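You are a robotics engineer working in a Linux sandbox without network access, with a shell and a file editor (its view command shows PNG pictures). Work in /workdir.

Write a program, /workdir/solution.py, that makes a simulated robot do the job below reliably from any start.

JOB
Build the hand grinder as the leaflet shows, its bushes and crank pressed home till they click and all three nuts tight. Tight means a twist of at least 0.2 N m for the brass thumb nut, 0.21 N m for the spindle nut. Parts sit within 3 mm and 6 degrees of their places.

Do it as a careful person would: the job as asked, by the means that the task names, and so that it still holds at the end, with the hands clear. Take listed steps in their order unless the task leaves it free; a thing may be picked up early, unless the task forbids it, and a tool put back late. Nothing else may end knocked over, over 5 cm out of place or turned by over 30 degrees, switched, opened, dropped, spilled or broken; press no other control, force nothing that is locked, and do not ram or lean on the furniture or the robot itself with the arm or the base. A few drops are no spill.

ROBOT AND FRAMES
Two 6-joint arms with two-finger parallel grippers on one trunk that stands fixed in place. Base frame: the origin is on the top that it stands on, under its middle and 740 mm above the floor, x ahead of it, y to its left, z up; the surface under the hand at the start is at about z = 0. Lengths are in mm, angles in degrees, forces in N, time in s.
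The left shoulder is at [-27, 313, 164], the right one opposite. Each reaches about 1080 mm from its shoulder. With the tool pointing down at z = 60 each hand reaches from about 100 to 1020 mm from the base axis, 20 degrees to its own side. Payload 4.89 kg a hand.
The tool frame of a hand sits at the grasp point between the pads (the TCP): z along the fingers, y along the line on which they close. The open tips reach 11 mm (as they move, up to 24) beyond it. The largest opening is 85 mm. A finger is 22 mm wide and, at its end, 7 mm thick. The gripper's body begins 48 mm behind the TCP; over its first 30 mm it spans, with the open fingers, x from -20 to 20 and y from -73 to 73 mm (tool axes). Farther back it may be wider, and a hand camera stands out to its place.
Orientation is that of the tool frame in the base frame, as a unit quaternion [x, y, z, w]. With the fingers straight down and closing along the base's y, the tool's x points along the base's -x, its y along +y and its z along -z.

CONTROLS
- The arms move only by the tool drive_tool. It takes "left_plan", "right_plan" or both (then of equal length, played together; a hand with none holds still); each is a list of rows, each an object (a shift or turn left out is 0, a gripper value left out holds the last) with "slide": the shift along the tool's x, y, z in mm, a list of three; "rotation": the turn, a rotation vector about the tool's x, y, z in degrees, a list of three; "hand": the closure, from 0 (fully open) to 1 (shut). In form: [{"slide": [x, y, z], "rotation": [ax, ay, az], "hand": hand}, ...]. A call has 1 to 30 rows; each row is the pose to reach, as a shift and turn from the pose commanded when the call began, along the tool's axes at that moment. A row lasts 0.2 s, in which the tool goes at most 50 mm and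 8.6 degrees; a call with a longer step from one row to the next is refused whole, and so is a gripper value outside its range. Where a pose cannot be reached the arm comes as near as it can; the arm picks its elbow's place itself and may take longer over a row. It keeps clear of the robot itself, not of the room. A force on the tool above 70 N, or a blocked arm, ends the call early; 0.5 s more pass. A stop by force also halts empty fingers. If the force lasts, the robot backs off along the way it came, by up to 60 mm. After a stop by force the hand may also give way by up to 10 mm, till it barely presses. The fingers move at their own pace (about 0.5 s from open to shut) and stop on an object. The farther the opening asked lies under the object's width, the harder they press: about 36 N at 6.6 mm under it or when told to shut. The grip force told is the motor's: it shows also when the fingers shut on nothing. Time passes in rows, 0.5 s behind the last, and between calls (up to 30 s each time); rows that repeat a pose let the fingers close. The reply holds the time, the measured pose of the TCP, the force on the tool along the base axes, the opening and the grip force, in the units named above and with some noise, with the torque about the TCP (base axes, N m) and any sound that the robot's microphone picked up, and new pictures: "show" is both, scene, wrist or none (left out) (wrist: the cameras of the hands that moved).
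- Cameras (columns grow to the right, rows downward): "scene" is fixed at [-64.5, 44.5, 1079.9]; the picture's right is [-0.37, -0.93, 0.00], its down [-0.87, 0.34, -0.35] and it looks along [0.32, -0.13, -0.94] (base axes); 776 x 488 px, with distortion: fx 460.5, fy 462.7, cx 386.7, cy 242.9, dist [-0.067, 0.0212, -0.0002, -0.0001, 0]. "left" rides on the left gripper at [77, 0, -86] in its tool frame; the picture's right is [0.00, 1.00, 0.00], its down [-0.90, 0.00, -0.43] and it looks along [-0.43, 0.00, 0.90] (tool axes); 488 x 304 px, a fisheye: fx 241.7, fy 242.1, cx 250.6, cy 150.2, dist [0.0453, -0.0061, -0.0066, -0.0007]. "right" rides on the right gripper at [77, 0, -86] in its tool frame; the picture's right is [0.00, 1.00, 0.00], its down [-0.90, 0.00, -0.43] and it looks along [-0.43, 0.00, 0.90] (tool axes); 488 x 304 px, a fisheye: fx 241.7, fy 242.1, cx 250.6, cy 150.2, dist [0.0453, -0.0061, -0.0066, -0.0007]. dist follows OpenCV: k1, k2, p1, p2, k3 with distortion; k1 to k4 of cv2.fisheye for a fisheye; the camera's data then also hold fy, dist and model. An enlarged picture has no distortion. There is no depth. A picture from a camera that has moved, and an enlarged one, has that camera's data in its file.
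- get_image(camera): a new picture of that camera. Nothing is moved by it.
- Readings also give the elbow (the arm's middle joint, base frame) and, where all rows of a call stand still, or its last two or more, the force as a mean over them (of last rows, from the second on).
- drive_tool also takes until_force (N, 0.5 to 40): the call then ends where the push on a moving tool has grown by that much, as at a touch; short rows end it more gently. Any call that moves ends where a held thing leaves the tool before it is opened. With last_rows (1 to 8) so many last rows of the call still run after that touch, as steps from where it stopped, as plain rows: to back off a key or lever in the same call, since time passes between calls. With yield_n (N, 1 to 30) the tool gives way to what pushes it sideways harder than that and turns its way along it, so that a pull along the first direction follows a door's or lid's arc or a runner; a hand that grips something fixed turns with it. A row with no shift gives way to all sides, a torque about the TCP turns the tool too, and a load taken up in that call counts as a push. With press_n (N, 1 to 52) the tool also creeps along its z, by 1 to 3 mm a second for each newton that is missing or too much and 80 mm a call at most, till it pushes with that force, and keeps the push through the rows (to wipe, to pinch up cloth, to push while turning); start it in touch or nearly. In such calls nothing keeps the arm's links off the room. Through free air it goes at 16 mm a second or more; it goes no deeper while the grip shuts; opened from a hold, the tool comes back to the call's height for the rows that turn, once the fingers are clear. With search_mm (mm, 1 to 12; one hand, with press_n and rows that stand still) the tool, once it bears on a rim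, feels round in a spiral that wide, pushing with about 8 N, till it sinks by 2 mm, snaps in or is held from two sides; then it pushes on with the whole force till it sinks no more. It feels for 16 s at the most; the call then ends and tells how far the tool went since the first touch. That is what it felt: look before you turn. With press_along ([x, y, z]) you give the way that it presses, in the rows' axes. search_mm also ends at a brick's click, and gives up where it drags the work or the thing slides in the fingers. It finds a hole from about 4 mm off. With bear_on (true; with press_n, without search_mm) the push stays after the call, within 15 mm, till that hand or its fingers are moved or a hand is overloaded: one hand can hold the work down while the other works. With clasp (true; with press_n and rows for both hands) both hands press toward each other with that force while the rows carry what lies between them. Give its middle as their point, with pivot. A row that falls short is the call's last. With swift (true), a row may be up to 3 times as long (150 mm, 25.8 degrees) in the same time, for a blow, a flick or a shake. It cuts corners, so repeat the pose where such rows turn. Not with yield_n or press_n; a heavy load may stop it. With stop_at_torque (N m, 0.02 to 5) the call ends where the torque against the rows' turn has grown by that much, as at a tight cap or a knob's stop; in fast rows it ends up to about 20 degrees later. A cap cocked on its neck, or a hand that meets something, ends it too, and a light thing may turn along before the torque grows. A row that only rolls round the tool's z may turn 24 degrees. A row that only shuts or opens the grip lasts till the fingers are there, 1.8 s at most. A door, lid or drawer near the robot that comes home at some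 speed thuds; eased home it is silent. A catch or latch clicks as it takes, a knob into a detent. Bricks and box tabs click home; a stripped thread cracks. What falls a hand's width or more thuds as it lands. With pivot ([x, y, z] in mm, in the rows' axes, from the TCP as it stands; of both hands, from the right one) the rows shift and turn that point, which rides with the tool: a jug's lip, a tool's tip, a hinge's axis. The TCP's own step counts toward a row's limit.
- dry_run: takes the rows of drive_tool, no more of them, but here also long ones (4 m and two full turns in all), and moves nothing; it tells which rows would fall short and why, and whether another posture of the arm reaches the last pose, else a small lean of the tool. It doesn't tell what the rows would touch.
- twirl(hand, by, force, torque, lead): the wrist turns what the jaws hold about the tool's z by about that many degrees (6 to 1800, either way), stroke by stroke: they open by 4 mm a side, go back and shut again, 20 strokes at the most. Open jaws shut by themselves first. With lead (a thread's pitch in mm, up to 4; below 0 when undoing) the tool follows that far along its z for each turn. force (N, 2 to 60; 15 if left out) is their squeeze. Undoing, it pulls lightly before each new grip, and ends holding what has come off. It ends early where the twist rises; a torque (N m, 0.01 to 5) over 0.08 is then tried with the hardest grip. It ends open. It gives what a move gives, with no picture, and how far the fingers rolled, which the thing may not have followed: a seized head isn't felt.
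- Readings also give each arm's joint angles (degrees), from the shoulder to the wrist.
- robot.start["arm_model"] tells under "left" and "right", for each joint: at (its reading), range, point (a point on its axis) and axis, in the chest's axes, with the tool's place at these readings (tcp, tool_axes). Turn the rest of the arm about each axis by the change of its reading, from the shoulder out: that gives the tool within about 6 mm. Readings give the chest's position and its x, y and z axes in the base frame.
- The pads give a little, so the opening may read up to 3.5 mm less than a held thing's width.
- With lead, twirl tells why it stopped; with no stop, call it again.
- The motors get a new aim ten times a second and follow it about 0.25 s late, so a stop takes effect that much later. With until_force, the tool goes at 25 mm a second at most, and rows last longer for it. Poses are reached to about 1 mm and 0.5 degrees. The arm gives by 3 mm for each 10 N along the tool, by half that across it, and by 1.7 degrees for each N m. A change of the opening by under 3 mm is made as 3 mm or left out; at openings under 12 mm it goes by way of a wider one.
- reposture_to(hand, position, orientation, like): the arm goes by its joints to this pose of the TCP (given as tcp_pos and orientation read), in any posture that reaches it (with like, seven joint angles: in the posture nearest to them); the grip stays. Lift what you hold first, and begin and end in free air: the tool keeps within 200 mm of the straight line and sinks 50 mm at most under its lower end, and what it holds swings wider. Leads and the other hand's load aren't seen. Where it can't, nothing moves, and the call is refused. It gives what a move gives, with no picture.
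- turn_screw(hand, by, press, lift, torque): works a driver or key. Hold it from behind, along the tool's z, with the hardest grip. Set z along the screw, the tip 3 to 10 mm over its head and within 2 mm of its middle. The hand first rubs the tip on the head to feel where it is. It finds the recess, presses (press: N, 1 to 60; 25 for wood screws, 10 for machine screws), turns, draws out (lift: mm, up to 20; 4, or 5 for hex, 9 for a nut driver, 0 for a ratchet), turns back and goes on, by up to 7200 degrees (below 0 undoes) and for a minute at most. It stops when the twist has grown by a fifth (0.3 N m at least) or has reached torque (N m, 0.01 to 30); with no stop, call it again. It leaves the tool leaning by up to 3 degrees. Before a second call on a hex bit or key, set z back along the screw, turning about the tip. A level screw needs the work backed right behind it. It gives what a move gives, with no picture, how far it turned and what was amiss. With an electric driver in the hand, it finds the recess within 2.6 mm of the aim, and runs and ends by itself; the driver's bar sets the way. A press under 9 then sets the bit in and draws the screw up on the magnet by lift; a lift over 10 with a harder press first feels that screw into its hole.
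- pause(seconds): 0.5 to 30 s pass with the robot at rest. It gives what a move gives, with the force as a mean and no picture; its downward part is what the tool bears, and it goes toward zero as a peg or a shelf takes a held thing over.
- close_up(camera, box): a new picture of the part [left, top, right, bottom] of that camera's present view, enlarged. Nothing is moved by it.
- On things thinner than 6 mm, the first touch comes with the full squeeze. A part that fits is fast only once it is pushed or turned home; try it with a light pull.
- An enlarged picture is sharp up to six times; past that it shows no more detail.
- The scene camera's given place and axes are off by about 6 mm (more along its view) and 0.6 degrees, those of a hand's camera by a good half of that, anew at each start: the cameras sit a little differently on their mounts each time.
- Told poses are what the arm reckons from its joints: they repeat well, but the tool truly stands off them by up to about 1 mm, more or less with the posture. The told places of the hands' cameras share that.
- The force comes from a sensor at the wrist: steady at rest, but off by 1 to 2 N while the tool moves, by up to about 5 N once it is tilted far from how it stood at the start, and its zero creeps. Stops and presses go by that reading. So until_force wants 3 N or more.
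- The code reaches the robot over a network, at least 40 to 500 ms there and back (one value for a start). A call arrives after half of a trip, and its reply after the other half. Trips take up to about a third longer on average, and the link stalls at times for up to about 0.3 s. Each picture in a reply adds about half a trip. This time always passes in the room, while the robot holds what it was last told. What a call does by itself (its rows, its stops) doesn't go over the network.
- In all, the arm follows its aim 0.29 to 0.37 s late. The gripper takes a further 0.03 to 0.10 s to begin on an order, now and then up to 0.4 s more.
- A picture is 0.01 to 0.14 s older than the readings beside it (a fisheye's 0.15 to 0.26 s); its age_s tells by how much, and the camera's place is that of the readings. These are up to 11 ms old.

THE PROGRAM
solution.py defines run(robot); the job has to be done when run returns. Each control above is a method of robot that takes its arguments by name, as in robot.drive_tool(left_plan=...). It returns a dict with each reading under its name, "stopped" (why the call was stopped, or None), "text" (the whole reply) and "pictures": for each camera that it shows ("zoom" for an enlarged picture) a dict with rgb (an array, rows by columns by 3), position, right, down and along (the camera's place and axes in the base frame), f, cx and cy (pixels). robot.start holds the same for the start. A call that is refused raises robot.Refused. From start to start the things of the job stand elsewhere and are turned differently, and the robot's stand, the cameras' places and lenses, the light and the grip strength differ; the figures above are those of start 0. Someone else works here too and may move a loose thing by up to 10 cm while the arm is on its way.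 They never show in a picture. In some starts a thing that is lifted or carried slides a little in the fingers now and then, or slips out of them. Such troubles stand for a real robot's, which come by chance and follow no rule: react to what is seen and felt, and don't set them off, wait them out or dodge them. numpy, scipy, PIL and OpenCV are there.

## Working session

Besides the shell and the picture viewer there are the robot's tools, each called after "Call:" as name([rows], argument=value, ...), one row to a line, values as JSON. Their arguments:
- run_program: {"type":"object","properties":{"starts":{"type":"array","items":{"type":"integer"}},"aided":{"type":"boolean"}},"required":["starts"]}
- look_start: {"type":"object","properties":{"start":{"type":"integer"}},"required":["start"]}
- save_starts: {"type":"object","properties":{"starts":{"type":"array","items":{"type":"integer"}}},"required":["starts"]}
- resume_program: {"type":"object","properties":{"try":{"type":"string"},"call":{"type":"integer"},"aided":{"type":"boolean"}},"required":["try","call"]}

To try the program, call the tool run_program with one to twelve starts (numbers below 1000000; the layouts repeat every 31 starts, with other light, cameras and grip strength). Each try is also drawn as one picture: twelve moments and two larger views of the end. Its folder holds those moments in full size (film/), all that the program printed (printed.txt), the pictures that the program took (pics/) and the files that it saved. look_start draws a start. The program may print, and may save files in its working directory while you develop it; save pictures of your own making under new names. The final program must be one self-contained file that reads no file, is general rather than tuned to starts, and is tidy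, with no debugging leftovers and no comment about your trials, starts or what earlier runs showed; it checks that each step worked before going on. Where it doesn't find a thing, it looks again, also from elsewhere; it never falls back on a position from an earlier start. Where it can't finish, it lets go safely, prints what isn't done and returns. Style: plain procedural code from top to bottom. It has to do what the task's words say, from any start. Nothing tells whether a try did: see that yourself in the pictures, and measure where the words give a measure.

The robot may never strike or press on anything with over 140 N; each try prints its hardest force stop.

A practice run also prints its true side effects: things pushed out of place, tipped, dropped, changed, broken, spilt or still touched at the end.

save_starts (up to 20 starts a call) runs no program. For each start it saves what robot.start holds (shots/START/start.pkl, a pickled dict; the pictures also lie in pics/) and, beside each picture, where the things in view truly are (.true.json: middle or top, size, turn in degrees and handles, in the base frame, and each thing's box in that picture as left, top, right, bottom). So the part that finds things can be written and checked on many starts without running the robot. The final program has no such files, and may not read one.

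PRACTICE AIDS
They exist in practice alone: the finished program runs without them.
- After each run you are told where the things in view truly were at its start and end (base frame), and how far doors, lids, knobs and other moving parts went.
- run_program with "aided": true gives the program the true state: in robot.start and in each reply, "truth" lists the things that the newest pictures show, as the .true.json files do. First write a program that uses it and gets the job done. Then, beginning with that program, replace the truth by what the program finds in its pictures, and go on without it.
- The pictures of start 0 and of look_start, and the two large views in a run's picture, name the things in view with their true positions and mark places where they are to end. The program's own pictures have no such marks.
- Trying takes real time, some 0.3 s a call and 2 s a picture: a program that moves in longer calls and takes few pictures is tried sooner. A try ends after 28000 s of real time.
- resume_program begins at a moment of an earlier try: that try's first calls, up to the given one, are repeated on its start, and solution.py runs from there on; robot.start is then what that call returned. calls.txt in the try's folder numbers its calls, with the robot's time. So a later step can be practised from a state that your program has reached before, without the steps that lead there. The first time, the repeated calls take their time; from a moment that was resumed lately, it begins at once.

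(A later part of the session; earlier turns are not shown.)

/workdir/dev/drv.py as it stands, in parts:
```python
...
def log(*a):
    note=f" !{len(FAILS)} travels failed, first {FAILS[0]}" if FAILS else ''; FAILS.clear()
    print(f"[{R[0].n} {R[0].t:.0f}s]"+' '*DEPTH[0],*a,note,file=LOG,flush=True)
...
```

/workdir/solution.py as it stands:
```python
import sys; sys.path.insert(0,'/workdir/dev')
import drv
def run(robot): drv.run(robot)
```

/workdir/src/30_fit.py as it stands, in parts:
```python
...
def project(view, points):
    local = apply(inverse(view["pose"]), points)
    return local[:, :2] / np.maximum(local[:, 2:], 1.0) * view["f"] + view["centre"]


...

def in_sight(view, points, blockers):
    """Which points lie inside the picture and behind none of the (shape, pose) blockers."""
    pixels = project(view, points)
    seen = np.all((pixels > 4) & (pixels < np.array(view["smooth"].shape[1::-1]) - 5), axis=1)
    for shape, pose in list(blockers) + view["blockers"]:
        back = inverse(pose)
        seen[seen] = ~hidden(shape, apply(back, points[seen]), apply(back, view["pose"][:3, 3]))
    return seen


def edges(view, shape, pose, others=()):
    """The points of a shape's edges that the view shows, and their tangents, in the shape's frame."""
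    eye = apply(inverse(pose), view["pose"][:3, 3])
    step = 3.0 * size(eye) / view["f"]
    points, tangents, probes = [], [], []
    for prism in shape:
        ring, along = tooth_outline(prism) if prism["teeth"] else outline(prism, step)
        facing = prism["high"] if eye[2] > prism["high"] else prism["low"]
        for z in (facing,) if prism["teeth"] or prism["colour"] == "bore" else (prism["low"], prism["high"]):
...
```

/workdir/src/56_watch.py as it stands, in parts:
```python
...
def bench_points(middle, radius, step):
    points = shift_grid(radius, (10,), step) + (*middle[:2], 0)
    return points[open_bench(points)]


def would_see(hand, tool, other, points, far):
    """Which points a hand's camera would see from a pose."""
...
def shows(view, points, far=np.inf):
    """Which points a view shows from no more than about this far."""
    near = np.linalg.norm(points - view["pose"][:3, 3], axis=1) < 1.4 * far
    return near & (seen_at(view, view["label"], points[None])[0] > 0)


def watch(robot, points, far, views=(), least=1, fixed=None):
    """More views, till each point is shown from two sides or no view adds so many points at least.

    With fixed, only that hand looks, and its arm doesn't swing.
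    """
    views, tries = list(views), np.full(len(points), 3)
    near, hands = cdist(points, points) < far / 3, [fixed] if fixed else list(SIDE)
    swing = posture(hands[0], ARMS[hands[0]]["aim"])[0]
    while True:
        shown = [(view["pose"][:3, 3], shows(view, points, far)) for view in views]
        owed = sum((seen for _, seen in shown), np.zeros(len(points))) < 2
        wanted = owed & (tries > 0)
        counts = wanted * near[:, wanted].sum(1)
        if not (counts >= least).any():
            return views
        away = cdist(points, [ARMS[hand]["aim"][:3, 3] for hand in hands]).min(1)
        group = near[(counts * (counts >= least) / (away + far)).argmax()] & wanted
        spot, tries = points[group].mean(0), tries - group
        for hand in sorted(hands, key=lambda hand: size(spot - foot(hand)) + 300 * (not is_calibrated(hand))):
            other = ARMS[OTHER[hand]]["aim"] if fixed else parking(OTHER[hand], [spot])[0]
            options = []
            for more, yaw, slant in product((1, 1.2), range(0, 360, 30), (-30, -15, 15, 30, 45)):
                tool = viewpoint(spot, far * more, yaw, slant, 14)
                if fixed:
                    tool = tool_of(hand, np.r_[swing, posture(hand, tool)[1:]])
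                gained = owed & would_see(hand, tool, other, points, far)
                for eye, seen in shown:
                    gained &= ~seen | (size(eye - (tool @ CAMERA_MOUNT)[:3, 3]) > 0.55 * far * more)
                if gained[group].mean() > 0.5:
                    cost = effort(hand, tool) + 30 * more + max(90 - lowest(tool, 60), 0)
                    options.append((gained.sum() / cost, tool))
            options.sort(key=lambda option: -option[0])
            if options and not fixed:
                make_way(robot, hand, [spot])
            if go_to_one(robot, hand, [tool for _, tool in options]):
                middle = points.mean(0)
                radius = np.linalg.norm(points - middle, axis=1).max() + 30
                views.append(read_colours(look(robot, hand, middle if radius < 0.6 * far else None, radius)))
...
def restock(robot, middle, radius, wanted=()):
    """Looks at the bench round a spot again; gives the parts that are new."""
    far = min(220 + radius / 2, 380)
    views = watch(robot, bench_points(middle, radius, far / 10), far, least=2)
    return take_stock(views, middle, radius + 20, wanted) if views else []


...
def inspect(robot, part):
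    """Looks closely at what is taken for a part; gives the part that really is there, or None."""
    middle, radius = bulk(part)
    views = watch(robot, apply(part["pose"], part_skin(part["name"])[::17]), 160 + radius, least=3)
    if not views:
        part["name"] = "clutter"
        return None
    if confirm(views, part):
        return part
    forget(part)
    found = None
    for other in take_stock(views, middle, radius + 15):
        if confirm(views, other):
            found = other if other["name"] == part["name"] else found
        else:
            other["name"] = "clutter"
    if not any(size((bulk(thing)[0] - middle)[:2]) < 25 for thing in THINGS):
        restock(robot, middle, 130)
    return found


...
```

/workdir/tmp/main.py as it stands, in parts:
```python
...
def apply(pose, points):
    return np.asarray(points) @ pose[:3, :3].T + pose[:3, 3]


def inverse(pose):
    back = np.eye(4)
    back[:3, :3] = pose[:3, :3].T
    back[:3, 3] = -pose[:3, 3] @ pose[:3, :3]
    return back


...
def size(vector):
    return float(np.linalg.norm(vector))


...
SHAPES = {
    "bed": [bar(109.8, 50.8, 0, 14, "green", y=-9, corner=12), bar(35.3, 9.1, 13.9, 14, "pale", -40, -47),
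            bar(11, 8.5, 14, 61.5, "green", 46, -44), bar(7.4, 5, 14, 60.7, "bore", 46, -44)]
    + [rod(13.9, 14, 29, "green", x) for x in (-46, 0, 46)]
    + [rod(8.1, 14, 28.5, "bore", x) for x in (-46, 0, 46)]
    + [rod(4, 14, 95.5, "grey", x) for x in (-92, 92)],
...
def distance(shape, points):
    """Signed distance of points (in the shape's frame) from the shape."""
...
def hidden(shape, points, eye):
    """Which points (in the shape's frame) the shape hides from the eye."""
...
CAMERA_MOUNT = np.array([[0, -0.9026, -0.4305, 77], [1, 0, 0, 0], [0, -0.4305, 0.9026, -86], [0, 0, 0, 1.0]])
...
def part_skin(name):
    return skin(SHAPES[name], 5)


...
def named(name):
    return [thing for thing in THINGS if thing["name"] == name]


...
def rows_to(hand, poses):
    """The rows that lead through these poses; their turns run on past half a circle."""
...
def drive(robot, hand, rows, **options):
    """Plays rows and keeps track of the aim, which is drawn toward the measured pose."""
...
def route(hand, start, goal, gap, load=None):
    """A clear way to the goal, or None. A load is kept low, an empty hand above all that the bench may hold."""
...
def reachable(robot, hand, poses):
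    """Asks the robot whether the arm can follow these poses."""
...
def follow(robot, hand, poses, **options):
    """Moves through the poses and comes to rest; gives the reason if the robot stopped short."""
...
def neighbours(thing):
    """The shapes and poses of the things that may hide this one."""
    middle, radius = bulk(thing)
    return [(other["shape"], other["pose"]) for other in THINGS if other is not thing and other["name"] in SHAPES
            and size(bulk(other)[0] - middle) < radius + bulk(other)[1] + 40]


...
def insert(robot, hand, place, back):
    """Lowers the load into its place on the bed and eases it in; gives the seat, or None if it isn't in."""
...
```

View /workdir/tmp/a.png

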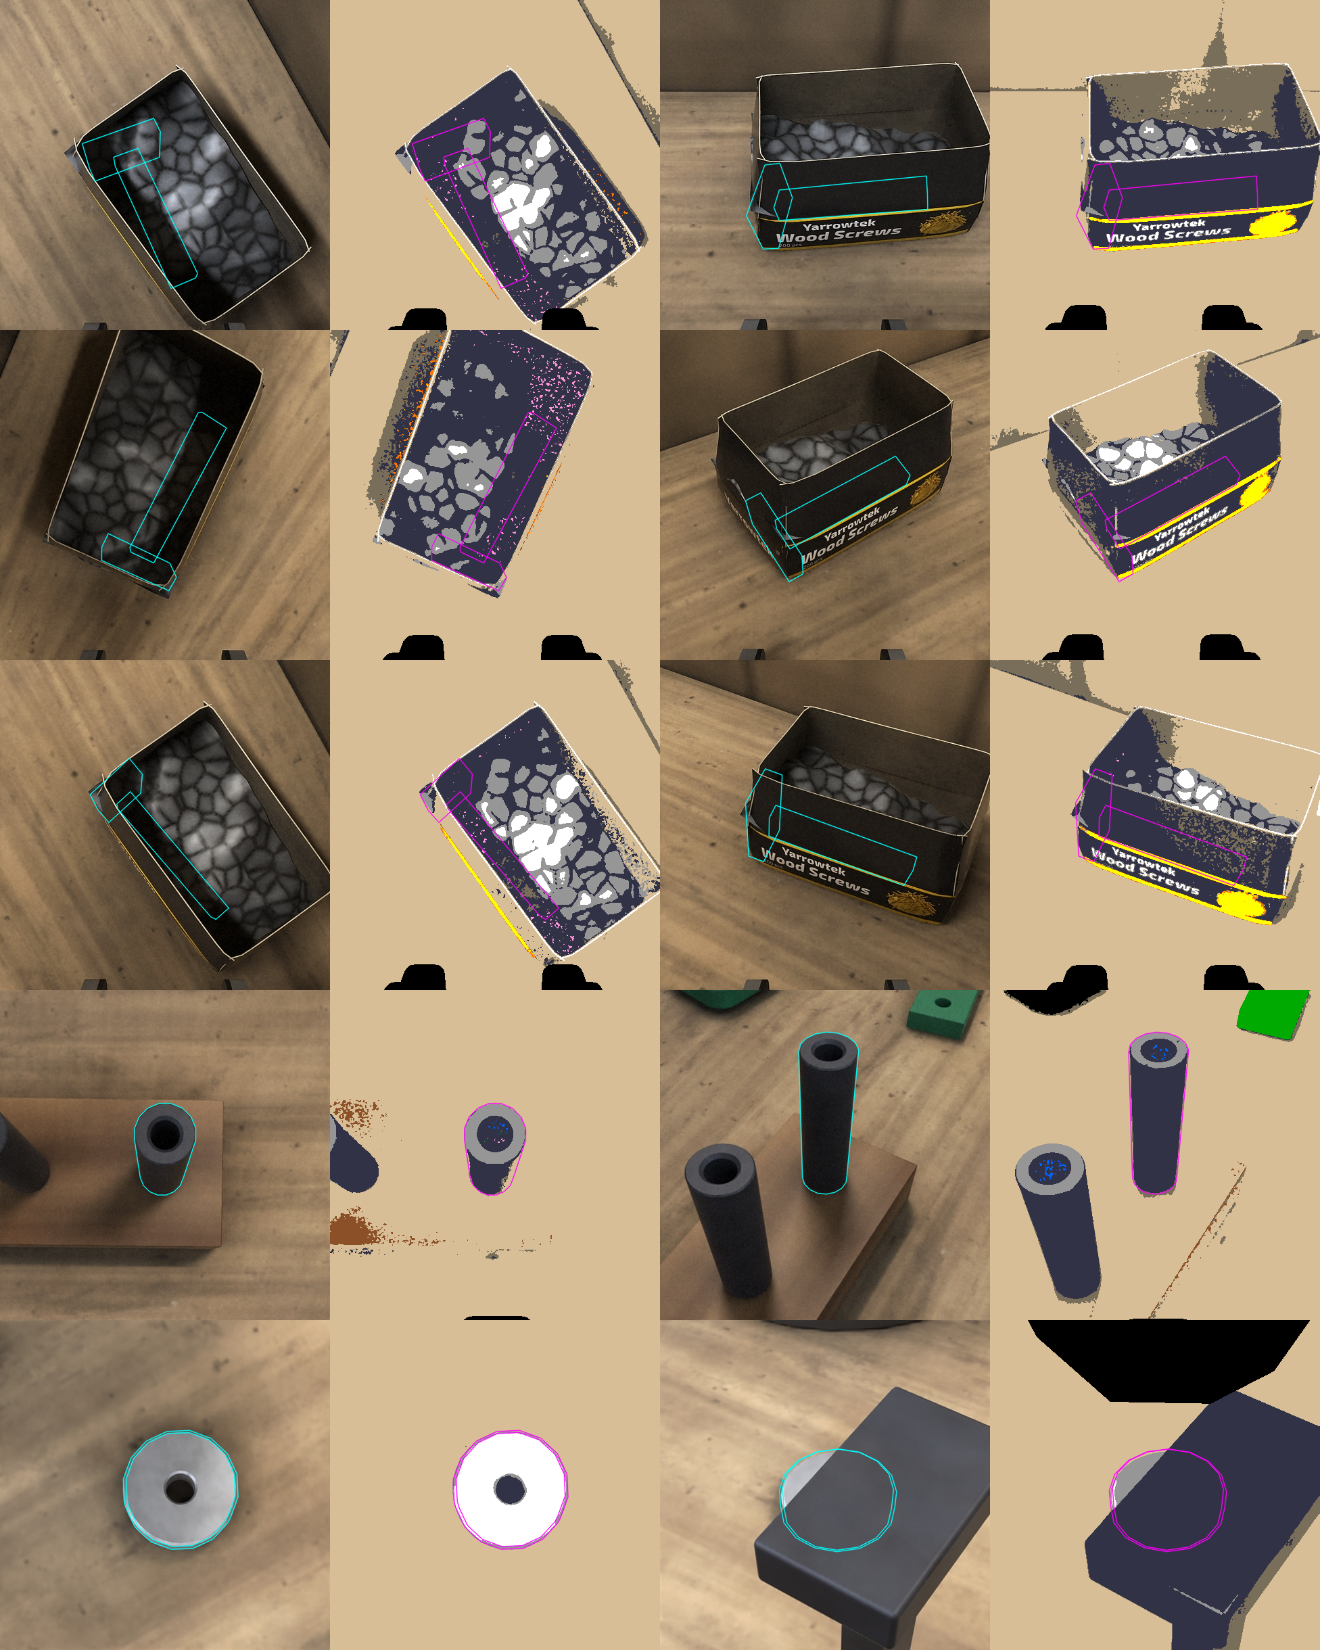

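```bash
cd /workdir; for f in runs/0[345]*/log.txt; do awk -v f=$f '/ take\(/{t=$0; split($2,a,"s"); t0=a[1]} /DROP/{split($2,a,"s"); print substr(f,6,12), a[1]-t0 "s after take:", $0}' $f; done | cut -c1-160 | sort -u -k5 | head -50
```

```text
043_start8/l 2s after take: [105 193s]  DROP bush(151.4,97.3,23.7 t0.1 y0)s0.91 low 24 from bed 149 
033_start1/l 5s after take: [155 273s]  DROP bush(161.4,134.8,22.0 t0.5 y-16)s0.93 low 22 from bed 254 
043_start9/l 1s after take: [165 285s]  DROP bush(257.8,279.3,23.7 t0.1 y0)s0.75 low 24 from bed 321 
041_start11/ 6s after take: [191 359s]  DROP bush(257.7,180.1,51.9 t0.1 y-25)s0.81 low 52 from bed 106 
042_start4/l 2s after take: [271 434s]  DROP double gear(521.5,187.0,23.6 t0.1 y0)s0.89 low 24 from bed 400 
034_start4/l 7s after take: [274 421s]  DROP pillar(301.1,-78.0,22.0 t0.2 y46)s0.74 low 22 from bed 110 
043_start8/l 7s after take: [352 600s]  DROP pillar(229.9,-91.8,26.4 t0.2 y20)s0.76 low 26 from bed 90 
033_start1/l 1s after take: [363 616s]  DROP pillar(446.5,-352.5,46.6 t0.0 y-0)s0.71 low 47 from bed 366 
042_start3/l 7s after take: [399 654s]  DROP thumb nut(160.5,9.8,22.4 t0.3 y13)s0.92 low 22 from bed 124 
042_start4/l 7s after take: [424 671s]  DROP bridge(323.0,-165.0,31.7 t0.0 y-93)s0.83 low 32 from bed 174 
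033_start1/l 6s after take: [451 764s]  DROP bridge(381.1,-161.6,43.3 t0.3 y-100)s0.89 low 43 from bed 221 
038_start19/ 6s after take: [480 1166s]  DROP flange(274.4,-305.3,52.5 t1.4 y-4)s0.73 low 52 from bed 326 
034_start4/l 1s after take: [486 739s]  DROP bridge(459.7,-195.9,23.4 t0.1 y93)s0.81 low 23 from bed 304 
043_start8/l 1s after take: [587 1361s]  DROP flange(131.6,155.2,24.4 t0.0 y0)s0.74 low 24 from bed 204 
034_start4/l 7s after take: [600 1060s]  DROP thumb nut(563.1,-450.9,146.9 t0.3 y-2)s0.92 low 147 from bed 552 
041_start17/ 11s after take: [621 1295s]  DROP stone(317.5,-398.5,32.0 t0.1 y51)s0.82 low 32 from bed 362 
043_start9/l 6s after take: [743 1922s]  DROP tool rest(199.4,-212.5,21.9 t0.2 y39)s0.87 low 22 from bed 195 
034_start12/ 2s after take: [751 2443s]  DROP spindle nut(280.7,74.8,139.0 t0.9 y46)s0.10 low 139 from bed 46 
042_start4/l 9s after take: [766 1697s]  DROP tool rest(317.9,-127.6,22.2 t0.1 y62)s0.71 low 22 from bed 147 
034_start3/l 1s after take: [770 2395s]  DROP spindle nut(295.3,15.4,138.8 t0.9 y40)s0.20 low 139 from bed 46 
```

```bash
cd /workdir; python - <<'E'
p='src/30_fit.py'; s=open(p).read()
old=s[s.index('def in_sight'):s.index('def edges')]
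new='''def unblocked(points, seen, eye, blockers):
    """Which of the points that count as seen lie behind none of the (shape, pose) blockers."""
    for shape, pose in blockers:
        back = inverse(pose)
        seen[seen] = ~hidden(shape, apply(back, points[seen]), apply(back, eye))
    return seen


def in_sight(view, points, blockers):
    """Which points lie inside the picture and behind neither the hand nor the blockers."""
    pixels = project(view, points)
    seen = np.all((pixels > 4) & (pixels < np.array(view["smooth"].shape[1::-1]) - 5), axis=1)
    return unblocked(points, seen, view["pose"][:3, 3], list(blockers) + view["blockers"])


'''
s=s.replace(old,new); open(p,'w').write(s)
p='src/56_watch.py'; s=open(p).read()
s=s.replace('''def watch(robot, points, far, views=(), least=1, fixed=None):
    """More views, till each point is shown from two sides or no view adds so many points at least.

    With fixed, only that hand looks, and its arm doesn't swing.
    """''','''def watch(robot, points, far, views=(), least=1, fixed=None, blockers=()):
    """More views, till each point is shown from two sides or no view adds so many points at least.

    With fixed, only that hand looks, and its arm doesn't swing. The views have to see past the blockers.
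    """''')
s=s.replace('''        shown = [(view["pose"][:3, 3], shows(view, points, far)) for view in views]
''','''        shown = [(view["pose"][:3, 3], unblocked(points, shows(view, points, far), view["pose"][:3, 3], blockers))
                 for view in views]
''')
s=s.replace('''                gained = owed & would_see(hand, tool, other, points, far)
                for eye, seen in shown:
                    gained &= ~seen | (size(eye - (tool @ CAMERA_MOUNT)[:3, 3]) > 0.55 * far * more)
                if gained[group].mean() > 0.5:
''','''                gained, camera = owed & would_see(hand, tool, other, points, far), (tool @ CAMERA_MOUNT)[:3, 3]
                for eye, seen in shown:
                    gained &= ~seen | (size(eye - camera) > 0.55 * far * more)
                if gained[group].mean() > 0.5 and unblocked(points, gained, camera, blockers).sum() >= least:
''')
s=s.replace('''    far = min(220 + radius / 2, 380)
    views = watch(robot, bench_points(middle, radius, far / 10), far, least=2)
''','''    far, bed = min(220 + radius / 2, 380), named("bed")[0]
    points = bench_points(middle, radius, far / 10)
    points[distance(bed["shape"], apply(inverse(bed["pose"]), points)) < 0, 2] += 14
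    points = points[distance(bed["shape"], apply(inverse(bed["pose"]), points)) > 5]
    views = watch(robot, points, far, least=2, blockers=[(bed["shape"], bed["pose"])])
''')
s=s.replace('''    views = watch(robot, apply(part["pose"], part_skin(part["name"])[::17]), 160 + radius, least=3)
''','''    points = apply(part["pose"], part_skin(part["name"]))
    views = watch(robot, points[::len(points) // 16], 160 + radius, least=5, blockers=neighbours(part))
''')
open(p,'w').write(s)
E
python - <<'E'
import sys; sys.path.insert(0,'/workdir/dev')
from lib import *
print({n:len(part_skin(n)) for n in SHAPES})
E
```

```text
{'bed': 2718, 'bush': 132, 'pinion': 532, 'double gear': 764, 'drive gear': 808, 'pillar': 180, 'bridge': 552, 'flange': 240, 'thumb nut': 160, 'stone': 500, 'tool rest': 254, 'crank': 402, 'spindle nut': 160}
```

```bash
cd /workdir; cat > dev/drop.py <<'E'
"""Practice only: lets go of the load on the last stretch of the way to its seat."""
import sys; sys.path.insert(0,'/workdir/dev')
import drv, lib, numpy as np
def run(robot, every=4, far=110):
    G=lib.__dict__; seed=int(abs(robot.start['left_tcp_pos'][0])*10+abs(robot.start['right_tcp_pos'][1])*10+robot.start['pictures']['left']['rgb'][::7,::7].sum())
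    rng=np.random.default_rng(seed); first=rng.integers(every); todo={k for k in range(17) if k%every==first}; inside=[False]
    ins,tr=G['insert'],G['travel']
    def insert(*a):
        inside[0]=True
        try: return ins(*a)
        finally: inside[0]=False
    def travel(robot,hand,goal):
        arm=lib.ARMS[hand]; step=17-len(lib.TO_DO)
        if inside[0] and arm['load'] and step in todo:
            poses=lib.route(hand,arm['aim'],goal,arm['gap'],arm['load'])
            if poses and lib.reachable(robot,hand,poses):
                todo.discard(step); d=rng.uniform(5,far)
                cut=next(k for k,p in enumerate(poses) if lib.size((p-goal)[:2,3])<=d)
                if cut>20: lib.follow(robot,hand,poses[:cut-10]); poses=poses[cut-10:]; cut=10
                rows=lib.rows_to(hand,poses[:cut+1]); rows+=[dict(rows[-1])]
                for r in rows[max(cut-1,0):]: r['hand']=float(np.clip(1-(arm['gap']+9)/85.4,0,1))
                lib.drive(robot,hand,rows); drv.log('FORCED',round(d)); print('forced',end=' ')
                raise lib.Slipped
        return tr(robot,hand,goal)
    G['insert'],G['travel']=insert,travel
    drv.run(robot)
E
printf "import sys; sys.path.insert(0,'/workdir/dev')\nimport drop\ndef run(robot): drop.run(robot)\n" > solution.py; python -c "import sys; sys.path.insert(0,'dev'); import drop"
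```

```text
(no output)
```

Call:
run_program(starts=[47,41,43,45,46,48,50,38], aided=true)

```text
start 47: the program ran to its end; ended at 583 s after 386 calls; force stops 0; side effects: none; picture: runs/044_start47/film.png
truly, at the start (base frame, mm): grinder bed middle [299.0, 35.0, 49.0], turned -102.0 degrees; drive gear middle [378.0, 495.0, 46.0], turned 83.0 degrees; double gear middle [575.0, 410.0, 34.0], turned -117.0 degrees; pinion spindle middle [337.0, 275.0, 56.0], turned -88.0 degrees; spacer pillar middle [447.0, -173.0, 50.0], turned -91.0 degrees; spacer pillar middle [446.0, -228.0, 50.0], turned -91.0 degrees; bridge bar middle [424.0, 74.0, 5.0], turned 98.0 degrees; steel flange middle [182.0, -183.0, 4.0], turned -49.0 degrees; small grindstone middle [272.0, -315.0, 8.0], turned -142.0 degrees; steel flange middle [171.0, 134.0, 4.0], turned -91.0 degrees; tool rest middle [300.0, -218.0, 42.0], turned -32.0 degrees; bronze bush middle [247.0, 319.0, 11.0], turned -161.0 degrees; bronze bush middle [89.0, 101.0, 11.0], turned -117.0 degrees; bronze bush middle [152.0, 278.0, 11.0], turned 119.0 degrees; brass thumb nut middle [252.0, 244.0, 7.0], turned -34.0 degrees; spindle nut middle [254.0, -122.0, 8.0], turned -13.0 degrees
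truly, at the end (base frame, mm): grinder bed middle [299.0, 35.0, 49.0], turned -102.0 degrees; drive gear middle [378.0, 495.0, 46.0], turned 83.0 degrees; double gear middle [575.0, 410.0, 34.0], turned -117.0 degrees; pinion spindle middle [337.0, 275.0, 56.0], turned -88.0 degrees; spacer pillar middle [447.0, -173.0, 50.0], turned -91.0 degrees; spacer pillar middle [446.0, -228.0, 50.0], turned -91.0 degrees; bridge bar middle [424.0, 74.0, 5.0], turned 98.0 degrees; steel flange middle [182.0, -183.0, 4.0], turned -49.0 degrees; small grindstone middle [272.0, -315.0, 8.0], turned -142.0 degrees; steel flange middle [171.0, 134.0, 4.0], turned -91.0 degrees; tool rest middle [300.0, -218.0, 42.0], turned -32.0 degrees; bronze bush middle [158.0, 321.0, 10.0], turned -98.0 degrees; bronze bush middle [299.0, -12.0, 27.0], turned -98.0 degrees; bronze bush middle [308.0, 34.0, 27.0], turned 92.0 degrees; brass thumb nut middle [252.0, 244.0, 7.0], turned -34.0 degrees; brass thumb nut middle [123.0, -313.0, 7.0], turned 175.0 degrees
Stopped: the bush doesn't go into its place. Not done: bush, pinion, double gear, pillar, pillar, drive gear, bridge, thumb nut, thumb nut, flange, stone, flange, spindle nut, tool rest, crank.
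todo 15 robot 582s real 483s cpu 95s pics 113

start 41: the program ran to its end; ended at 725 s after 457 calls; force stops 0; side effects: none; picture: runs/044_start41/film.png
truly, at the start (base frame, mm): grinder bed middle [251.0, -68.0, 49.0], turned -88.0 degrees; drive gear middle [431.0, 332.0, 46.0], turned 179.0 degrees; double gear middle [123.0, 241.0, 34.0], turned 94.0 degrees; pinion spindle middle [258.0, 97.0, 56.0], turned 87.0 degrees; spacer pillar middle [364.0, -219.0, 50.0], turned -93.0 degrees; spacer pillar middle [361.0, -273.0, 50.0], turned -93.0 degrees; bridge bar middle [352.0, -69.0, 5.0], turned -88.0 degrees; steel flange middle [426.0, -62.0, 4.0], turned 163.0 degrees; small grindstone middle [283.0, -492.0, 8.0], turned -87.0 degrees; steel flange middle [155.0, -146.0, 4.0], turned -127.0 degrees; tool rest middle [226.0, -222.0, 42.0], turned -143.0 degrees; bronze bush middle [79.0, -46.0, 11.0], turned 133.0 degrees; bronze bush middle [136.0, 129.0, 11.0], turned -93.0 degrees; bronze bush middle [211.0, 78.0, 11.0], turned -176.0 degrees; brass thumb nut middle [441.0, -294.0, 7.0], turned 6.0 degrees; brass thumb nut middle [77.0, -203.0, 7.0], turned -55.0 degrees
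truly, at the end (base frame, mm): grinder bed middle [251.0, -68.0, 49.0], turned -88.0 degrees; drive gear middle [431.0, 332.0, 46.0], turned 179.0 degrees; double gear middle [123.0, 241.0, 34.0], turned 94.0 degrees; pinion spindle middle [94.0, -24.0, 12.0], turned 112.0 degrees; spacer pillar middle [364.0, -219.0, 50.0], turned -93.0 degrees; spacer pillar middle [361.0, -273.0, 50.0], turned -93.0 degrees; bridge bar middle [352.0, -69.0, 5.0], turned -88.0 degrees; steel flange middle [426.0, -62.0, 4.0], turned 163.0 degrees; small grindstone middle [283.0, -492.0, 8.0], turned -87.0 degrees; steel flange middle [155.0, -146.0, 4.0], turned -127.0 degrees; tool rest middle [226.0, -222.0, 42.0], turned -143.0 degrees; bronze bush middle [260.0, -68.0, 27.0], turned 60.0 degrees; bronze bush middle [258.0, -22.0, 27.0], turned -92.0 degrees; bronze bush middle [262.0, -114.0, 27.0], turned 156.0 degrees; brass thumb nut middle [441.0, -294.0, 7.0], turned 6.0 degrees; brass thumb nut middle [77.0, -203.0, 7.0], turned -55.0 degrees
forced DROP pinion(221.6,-48.8,42.8 t0.1 y-30)s0.82
Stopped: the pinion doesn't go into its place. Not done: pinion, double gear, pillar, pillar, drive gear, bridge, thumb nut, thumb nut, flange, stone, flange, spindle nut, tool rest, crank.
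todo 14 robot 725s real 664s cpu 148s pics 106

start 43: the program ran to its end; ended at 1492 s after 645 calls; force stops 0; side effects: none; picture: runs/044_start43/film.png
truly, at the start (base frame, mm): grinder bed middle [290.0, 30.0, 49.0], turned 91.0 degrees; drive gear middle [355.0, 532.0, 46.0], turned 150.0 degrees; double gear middle [555.0, 402.0, 34.0], turned 173.0 degrees; pinion spindle middle [309.0, 234.0, 56.0], turned -105.0 degrees; spacer pillar middle [423.0, -125.0, 50.0], turned -89.0 degrees; spacer pillar middle [424.0, -180.0, 50.0], turned -89.0 degrees; bridge bar middle [398.0, 37.0, 5.0], turned -94.0 degrees; steel flange middle [170.0, -84.0, 4.0], turned -139.0 degrees; small grindstone middle [49.0, -163.0, 8.0], turned 101.0 degrees; steel flange middle [238.0, -270.0, 4.0], turned 58.0 degrees; tool rest middle [594.0, -326.0, 42.0], turned -47.0 degrees; bronze bush middle [78.0, 249.0, 11.0], turned -88.0 degrees; bronze bush middle [148.0, 135.0, 11.0], turned -137.0 degrees; brass thumb nut middle [484.0, 47.0, 7.0], turned -20.0 degrees; brass thumb nut middle [141.0, 82.0, 7.0], turned 151.0 degrees; spindle nut middle [194.0, -390.0, 8.0], turned 106.0 degrees
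truly, at the end (base frame, mm): grinder bed middle [289.0, 30.0, 49.0], turned 91.0 degrees; drive gear middle [281.0, -16.0, 66.0], turned 17.0 degrees; double gear middle [280.0, 30.0, 54.0], turned 102.0 degrees; pinion spindle middle [279.0, 76.0, 76.0], turned -162.0 degrees; spacer pillar middle [278.0, 122.0, 43.0], turned -71.0 degrees; spacer pillar middle [282.0, -62.0, 43.0], turned 0.0 degrees; bridge bar middle [280.0, 30.0, 76.0], turned -89.0 degrees; steel flange middle [170.0, -84.0, 4.0], turned -139.0 degrees; small grindstone middle [49.0, -163.0, 8.0], turned 101.0 degrees; steel flange middle [238.0, -270.0, 4.0], turned 58.0 degrees; tool rest middle [594.0, -326.0, 42.0], turned -47.0 degrees; brass thumb nut middle [282.0, -62.0, 95.0], turned -51.0 degrees; brass thumb nut middle [278.0, 122.0, 88.0], turned 130.0 degrees; spindle nut middle [194.0, -390.0, 8.0], turned 106.0 degrees; hand crank middle [427.0, -315.0, 50.0], turned 91.0 degrees; peg block middle [425.0, -225.0, 18.0], turned -89.0 degrees
forced DROP bush(319.8,45.8,79.9 t0.1 y-94)s0.92
forced DROP pillar(322.0,-85.4,80.0 t0.2 y23)s0.75
forced DROP thumb nut(303.9,-54.9,126.6 t0.0 y-12)s0.93
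Stopped: no hand gets to its place. Not done: thumb nut, flange, stone, flange, spindle nut, tool rest, crank.
todo 7 robot 1492s real 1294s cpu 260s pics 128

start 45: the program ran to its end; ended at 2673 s after 1111 calls; force stops 0; side effects: none; picture: runs/044_start45/film.png
truly, at the start (base frame, mm): grinder bed middle [311.0, 24.0, 49.0], turned -90.0 degrees; drive gear middle [524.0, 393.0, 46.0], turned 121.0 degrees; double gear middle [249.0, 395.0, 34.0], turned -79.0 degrees; pinion spindle middle [309.0, 552.0, 56.0], turned -34.0 degrees; spacer pillar middle [413.0, -127.0, 50.0], turned -85.0 degrees; spacer pillar middle [418.0, -182.0, 50.0], turned -85.0 degrees; bridge bar middle [415.0, 65.0, 5.0], turned -92.0 degrees; steel flange middle [173.0, 0.0, 4.0], turned -162.0 degrees; small grindstone middle [251.0, -254.0, 8.0], turned -9.0 degrees; steel flange middle [520.0, -234.0, 4.0], turned 148.0 degrees; tool rest middle [172.0, -137.0, 42.0], turned 112.0 degrees; bronze bush middle [132.0, 268.0, 11.0], turned -90.0 degrees; bronze bush middle [210.0, 136.0, 11.0], turned 119.0 degrees; bronze bush middle [77.0, 204.0, 11.0], turned 56.0 degrees; brass thumb nut middle [469.0, -13.0, 7.0], turned 22.0 degrees; brass thumb nut middle [521.0, -326.0, 7.0], turned -124.0 degrees
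truly, at the end (base frame, mm): grinder bed middle [310.0, 24.0, 49.0], turned -89.0 degrees; drive gear middle [318.0, 70.0, 66.0], turned -152.0 degrees; double gear middle [319.0, 24.0, 54.0], turned 8.0 degrees; pinion spindle middle [319.0, -22.0, 76.0], turned 17.0 degrees; spacer pillar middle [320.0, -69.0, 43.0], turned -83.0 degrees; spacer pillar middle [318.0, 116.0, 43.0], turned -101.0 degrees; bridge bar middle [319.0, 24.0, 76.0], turned -90.0 degrees; small grindstone middle [319.0, -22.0, 99.0], turned 163.0 degrees; steel flange middle [319.0, -22.0, 111.0], turned -11.0 degrees; tool rest middle [275.0, -23.0, 57.0], turned 90.0 degrees; bronze bush middle [319.0, 70.0, 27.0], turned -179.0 degrees; brass thumb nut middle [320.0, -68.0, 88.0], turned -26.0 degrees; brass thumb nut middle [318.0, 116.0, 88.0], turned -31.0 degrees; spindle nut middle [319.0, -22.0, 122.0], turned -54.0 degrees; hand crank middle [319.0, 89.0, 126.0], turned -91.0 degrees; gear block middle [400.0, 320.0, 12.0], turned -90.0 degrees
DROP bush(77.7,203.5,24.3 t0.0 y0)s0.86
forced DROP bush(276.3,90.5,53.4 t0.4 y-25)s0.88
forced DROP pillar(347.4,74.7,80.0 t0.2 y26)s0.78
DROP thumb nut(394.7,-37.4,41.5 t0.3 y7)s0.93
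forced DROP thumb nut(374.4,66.1,94.3 t0.2 y52)s0.94
forced DROP spindle nut(267.1,-115.6,88.5 t0.3 y10)s0.97
todo 0 robot 2673s real 2440s cpu 438s pics 200

start 46: the program ran to its end; ended at 637 s after 386 calls; force stops 0; side effects: none; picture: runs/044_start46/film.png
truly, at the start (base frame, mm): grinder bed middle [292.0, 139.0, 49.0], turned -87.0 degrees; drive gear middle [427.0, 567.0, 46.0], turned 169.0 degrees; double gear middle [304.0, 583.0, 34.0], turned -80.0 degrees; pinion spindle middle [184.0, 188.0, 56.0], turned 113.0 degrees; spacer pillar middle [441.0, -60.0, 50.0], turned -92.0 degrees; spacer pillar middle [439.0, -115.0, 50.0], turned -92.0 degrees; bridge bar middle [428.0, 92.0, 5.0], turned 117.0 degrees; steel flange middle [279.0, 339.0, 4.0], turned -101.0 degrees; small grindstone middle [182.0, 50.0, 8.0], turned -110.0 degrees; steel flange middle [24.0, 78.0, 4.0], turned 8.0 degrees; tool rest middle [303.0, -256.0, 42.0], turned 126.0 degrees; bronze bush middle [153.0, 287.0, 11.0], turned -94.0 degrees; bronze bush middle [446.0, 264.0, 11.0], turned 59.0 degrees; bronze bush middle [199.0, 361.0, 11.0], turned -77.0 degrees; brass thumb nut middle [150.0, 133.0, 7.0], turned 126.0 degrees; brass thumb nut middle [365.0, -296.0, 7.0], turned 15.0 degrees
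truly, at the end (base frame, mm): grinder bed middle [292.0, 139.0, 49.0], turned -87.0 degrees; drive gear middle [427.0, 567.0, 46.0], turned 169.0 degrees; double gear middle [304.0, 583.0, 34.0], turned -80.0 degrees; pinion spindle middle [184.0, 188.0, 56.0], turned 113.0 degrees; spacer pillar middle [441.0, -60.0, 50.0], turned -92.0 degrees; spacer pillar middle [439.0, -115.0, 50.0], turned -92.0 degrees; bridge bar middle [428.0, 92.0, 5.0], turned 117.0 degrees; steel flange middle [279.0, 339.0, 4.0], turned -101.0 degrees; small grindstone middle [182.0, 50.0, 8.0], turned -110.0 degrees; steel flange middle [24.0, 78.0, 4.0], turned 8.0 degrees; tool rest middle [303.0, -256.0, 42.0], turned 126.0 degrees; bronze bush middle [304.0, 94.0, 27.0], turned -106.0 degrees; bronze bush middle [382.0, 163.0, 21.0], turned 83.0 degrees; bronze bush middle [301.0, 140.0, 27.0], turned -71.0 degrees; brass thumb nut middle [150.0, 133.0, 7.0], turned 126.0 degrees; brass thumb nut middle [365.0, -296.0, 7.0], turned 15.0 degrees
forced DROP bush(346.4,129.3,42.1 t0.3 y25)s0.91
Stopped: no bush is found. Not done: bush, pinion, double gear, pillar, pillar, drive gear, bridge, thumb nut, thumb nut, flange, stone, flange, spindle nut, tool rest, crank.
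todo 15 robot 637s real 557s cpu 112s pics 99

start 48: the program ran to its end; ended at 1683 s after 842 calls; force stops 0; side effects: none; picture: runs/044_start48/film.png
truly, at the start (base frame, mm): grinder bed middle [304.0, -36.0, 49.0], turned -89.0 degrees; drive gear middle [320.0, 248.0, 46.0], turned -156.0 degrees; double gear middle [197.0, 154.0, 34.0], turned -101.0 degrees; pinion spindle middle [206.0, 335.0, 56.0], turned -75.0 degrees; spacer pillar middle [437.0, -252.0, 50.0], turned -92.0 degrees; spacer pillar middle [436.0, -307.0, 50.0], turned -92.0 degrees; bridge bar middle [420.0, -44.0, 5.0], turned -102.0 degrees; steel flange middle [572.0, -260.0, 4.0], turned 166.0 degrees; small grindstone middle [383.0, -553.0, 8.0], turned 54.0 degrees; steel flange middle [207.0, -156.0, 4.0], turned -173.0 degrees; tool rest middle [172.0, -315.0, 42.0], turned -133.0 degrees; bronze bush middle [207.0, 20.0, 11.0], turned 9.0 degrees; bronze bush middle [286.0, 384.0, 11.0], turned 156.0 degrees; bronze bush middle [108.0, 41.0, 11.0], turned 21.0 degrees; brass thumb nut middle [290.0, -238.0, 7.0], turned -146.0 degrees; brass thumb nut middle [272.0, -510.0, 7.0], turned -64.0 degrees
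truly, at the end (base frame, mm): grinder bed middle [304.0, -36.0, 49.0], turned -89.0 degrees; drive gear middle [320.0, 248.0, 46.0], turned -156.0 degrees; double gear middle [313.0, -36.0, 54.0], turned -143.0 degrees; pinion spindle middle [314.0, -82.0, 76.0], turned -123.0 degrees; spacer pillar middle [315.0, -129.0, 43.0], turned -46.0 degrees; spacer pillar middle [403.0, -89.0, 19.0], turned 27.0 degrees; bridge bar middle [420.0, -44.0, 5.0], turned -102.0 degrees; steel flange middle [572.0, -260.0, 4.0], turned 166.0 degrees; small grindstone middle [383.0, -553.0, 8.0], turned 54.0 degrees; steel flange middle [207.0, -156.0, 4.0], turned -173.0 degrees; tool rest middle [164.0, 54.0, 42.0], turned -120.0 degrees; bronze bush middle [314.0, -82.0, 27.0], turned -4.0 degrees; bronze bush middle [312.0, 10.0, 27.0], turned 112.0 degrees; brass thumb nut middle [290.0, -238.0, 7.0], turned -146.0 degrees; brass thumb nut middle [272.0, -510.0, 7.0], turned -64.0 degrees; spindle nut middle [292.0, -384.0, 8.0], turned -52.0 degrees
DROP pinion(275.6,90.7,31.4 t0.9 y-8)s0.63
forced DROP pinion(362.3,-53.3,81.6 t18.4 y115)s0.77
DROP pillar(387.5,-50.7,31.5 t0.1 y43)s0.79
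Stopped: no pillar is found. Not done: pillar, drive gear, bridge, thumb nut, thumb nut, flange, stone, flange, spindle nut, tool rest, crank.
todo 11 robot 1682s real 1224s cpu 316s pics 202

start 50: the program ran to its end; ended at 1453 s after 760 calls; force stops 0; side effects: none; picture: runs/044_start50/film.png
truly, at the start (base frame, mm): grinder bed middle [190.0, 18.0, 49.0], turned -173.0 degrees; drive gear middle [528.0, 262.0, 46.0], turned 20.0 degrees; double gear middle [421.0, 53.0, 34.0], turned -36.0 degrees; pinion spindle middle [345.0, -68.0, 56.0], turned -52.0 degrees; spacer pillar middle [443.0, -232.0, 50.0], turned -90.0 degrees; spacer pillar middle [444.0, -287.0, 50.0], turned -90.0 degrees; bridge bar middle [197.0, -164.0, 5.0], turned 173.0 degrees; steel flange middle [282.0, -336.0, 4.0], turned -32.0 degrees; small grindstone middle [390.0, -562.0, 8.0], turned -121.0 degrees; steel flange middle [602.0, -417.0, 4.0], turned -53.0 degrees; tool rest middle [300.0, -258.0, 42.0], turned 72.0 degrees; bronze bush middle [170.0, -88.0, 11.0], turned 24.0 degrees; bronze bush middle [227.0, 187.0, 11.0], turned -41.0 degrees; bronze bush middle [280.0, 205.0, 11.0], turned 34.0 degrees; brass thumb nut middle [238.0, -467.0, 7.0], turned 79.0 degrees; brass thumb nut middle [463.0, -73.0, 7.0], turned 67.0 degrees
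truly, at the end (base frame, mm): grinder bed middle [190.0, 18.0, 49.0], turned -173.0 degrees; drive gear middle [528.0, 262.0, 46.0], turned 20.0 degrees; double gear middle [191.0, 9.0, 54.0], turned 1.0 degrees; pinion spindle middle [146.0, 4.0, 76.0], turned -59.0 degrees; spacer pillar middle [128.0, -27.0, 43.0], turned 66.0 degrees; spacer pillar middle [100.0, -2.0, 43.0], turned 82.0 degrees; bridge bar middle [197.0, -164.0, 5.0], turned 173.0 degrees; steel flange middle [282.0, -336.0, 4.0], turned -32.0 degrees; small grindstone middle [390.0, -562.0, 8.0], turned -121.0 degrees; steel flange middle [602.0, -417.0, 4.0], turned -53.0 degrees; tool rest middle [300.0, -258.0, 42.0], turned 72.0 degrees; bronze bush middle [237.0, 15.0, 27.0], turned 16.0 degrees; brass thumb nut middle [238.0, -467.0, 7.0], turned 79.0 degrees; brass thumb nut middle [463.0, -73.0, 7.0], turned 67.0 degrees; spindle nut middle [241.0, -273.0, 8.0], turned -157.0 degrees; hand crank middle [444.0, -422.0, 50.0], turned 90.0 degrees
forced DROP bush(246.4,86.0,31.8 t0.2 y-23)s0.93
forced DROP pillar(99.5,-1.8,126.5 t0.4 y172)s0.74
Stopped: no pillar is found. Not done: pillar, drive gear, bridge, thumb nut, thumb nut, flange, stone, flange, spindle nut, tool rest, crank.
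todo 11 robot 1453s real 1088s cpu 257s pics 196

start 38: the program ran to its end; ended at 1405 s after 684 calls; force stops 0; side effects: none; picture: runs/044_start38/film.png
truly, at the start (base frame, mm): grinder bed middle [246.0, 105.0, 49.0], turned -89.0 degrees; drive gear middle [198.0, 534.0, 46.0], turned 159.0 degrees; double gear middle [389.0, 388.0, 40.0], turned -77.0 degrees; pinion spindle middle [222.0, 300.0, 56.0], turned 36.0 degrees; spacer pillar middle [374.0, -155.0, 50.0], turned -102.0 degrees; spacer pillar middle [362.0, -209.0, 50.0], turned -102.0 degrees; bridge bar middle [382.0, 133.0, 5.0], turned -113.0 degrees; steel flange middle [175.0, -129.0, 4.0], turned 151.0 degrees; small grindstone middle [246.0, -76.0, 8.0], turned 9.0 degrees; steel flange middle [179.0, -231.0, 4.0], turned -79.0 degrees; tool rest middle [455.0, -261.0, 42.0], turned 149.0 degrees; bronze bush middle [273.0, 389.0, 11.0], turned 9.0 degrees; bronze bush middle [23.0, 243.0, 11.0], turned -34.0 degrees; bronze bush middle [292.0, 294.0, 11.0], turned 146.0 degrees; brass thumb nut middle [375.0, -24.0, 7.0], turned 114.0 degrees; brass thumb nut middle [74.0, 120.0, 7.0], turned -132.0 degrees
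truly, at the end (base frame, mm): grinder bed middle [246.0, 105.0, 49.0], turned -89.0 degrees; drive gear middle [257.0, -166.0, 46.0], turned 131.0 degrees; double gear middle [256.0, 104.0, 54.0], turned -176.0 degrees; pinion spindle middle [256.0, 59.0, 76.0], turned -68.0 degrees; spacer pillar middle [374.0, -155.0, 50.0], turned -102.0 degrees; spacer pillar middle [351.0, -26.0, 9.0], turned -151.0 degrees; bridge bar middle [382.0, 133.0, 5.0], turned -113.0 degrees; steel flange middle [175.0, -129.0, 4.0], turned 151.0 degrees; small grindstone middle [245.0, -76.0, 8.0], turned 7.0 degrees; steel flange middle [179.0, -231.0, 4.0], turned -79.0 degrees; tool rest middle [455.0, -261.0, 42.0], turned 149.0 degrees; bronze bush middle [255.0, 151.0, 27.0], turned -35.0 degrees; bronze bush middle [256.0, 59.0, 27.0], turned 146.0 degrees; brass thumb nut middle [375.0, -24.0, 7.0], turned 114.0 degrees; brass thumb nut middle [74.0, 120.0, 7.0], turned -132.0 degrees; spindle nut middle [132.0, 156.0, 8.0], turned -85.0 degrees
forced DROP bush(255.3,104.2,53.8 t0.1 y-29)s0.83
forced DROP pillar(255.8,11.3,126.3 t0.3 y16)s0.73
Stopped: the pillar doesn't go into its place. Not done: pillar, pillar, drive gear, bridge, thumb nut, thumb nut, flange, stone, flange, spindle nut, tool rest, crank.
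todo 12 robot 1404s real 1004s cpu 240s pics 159
```

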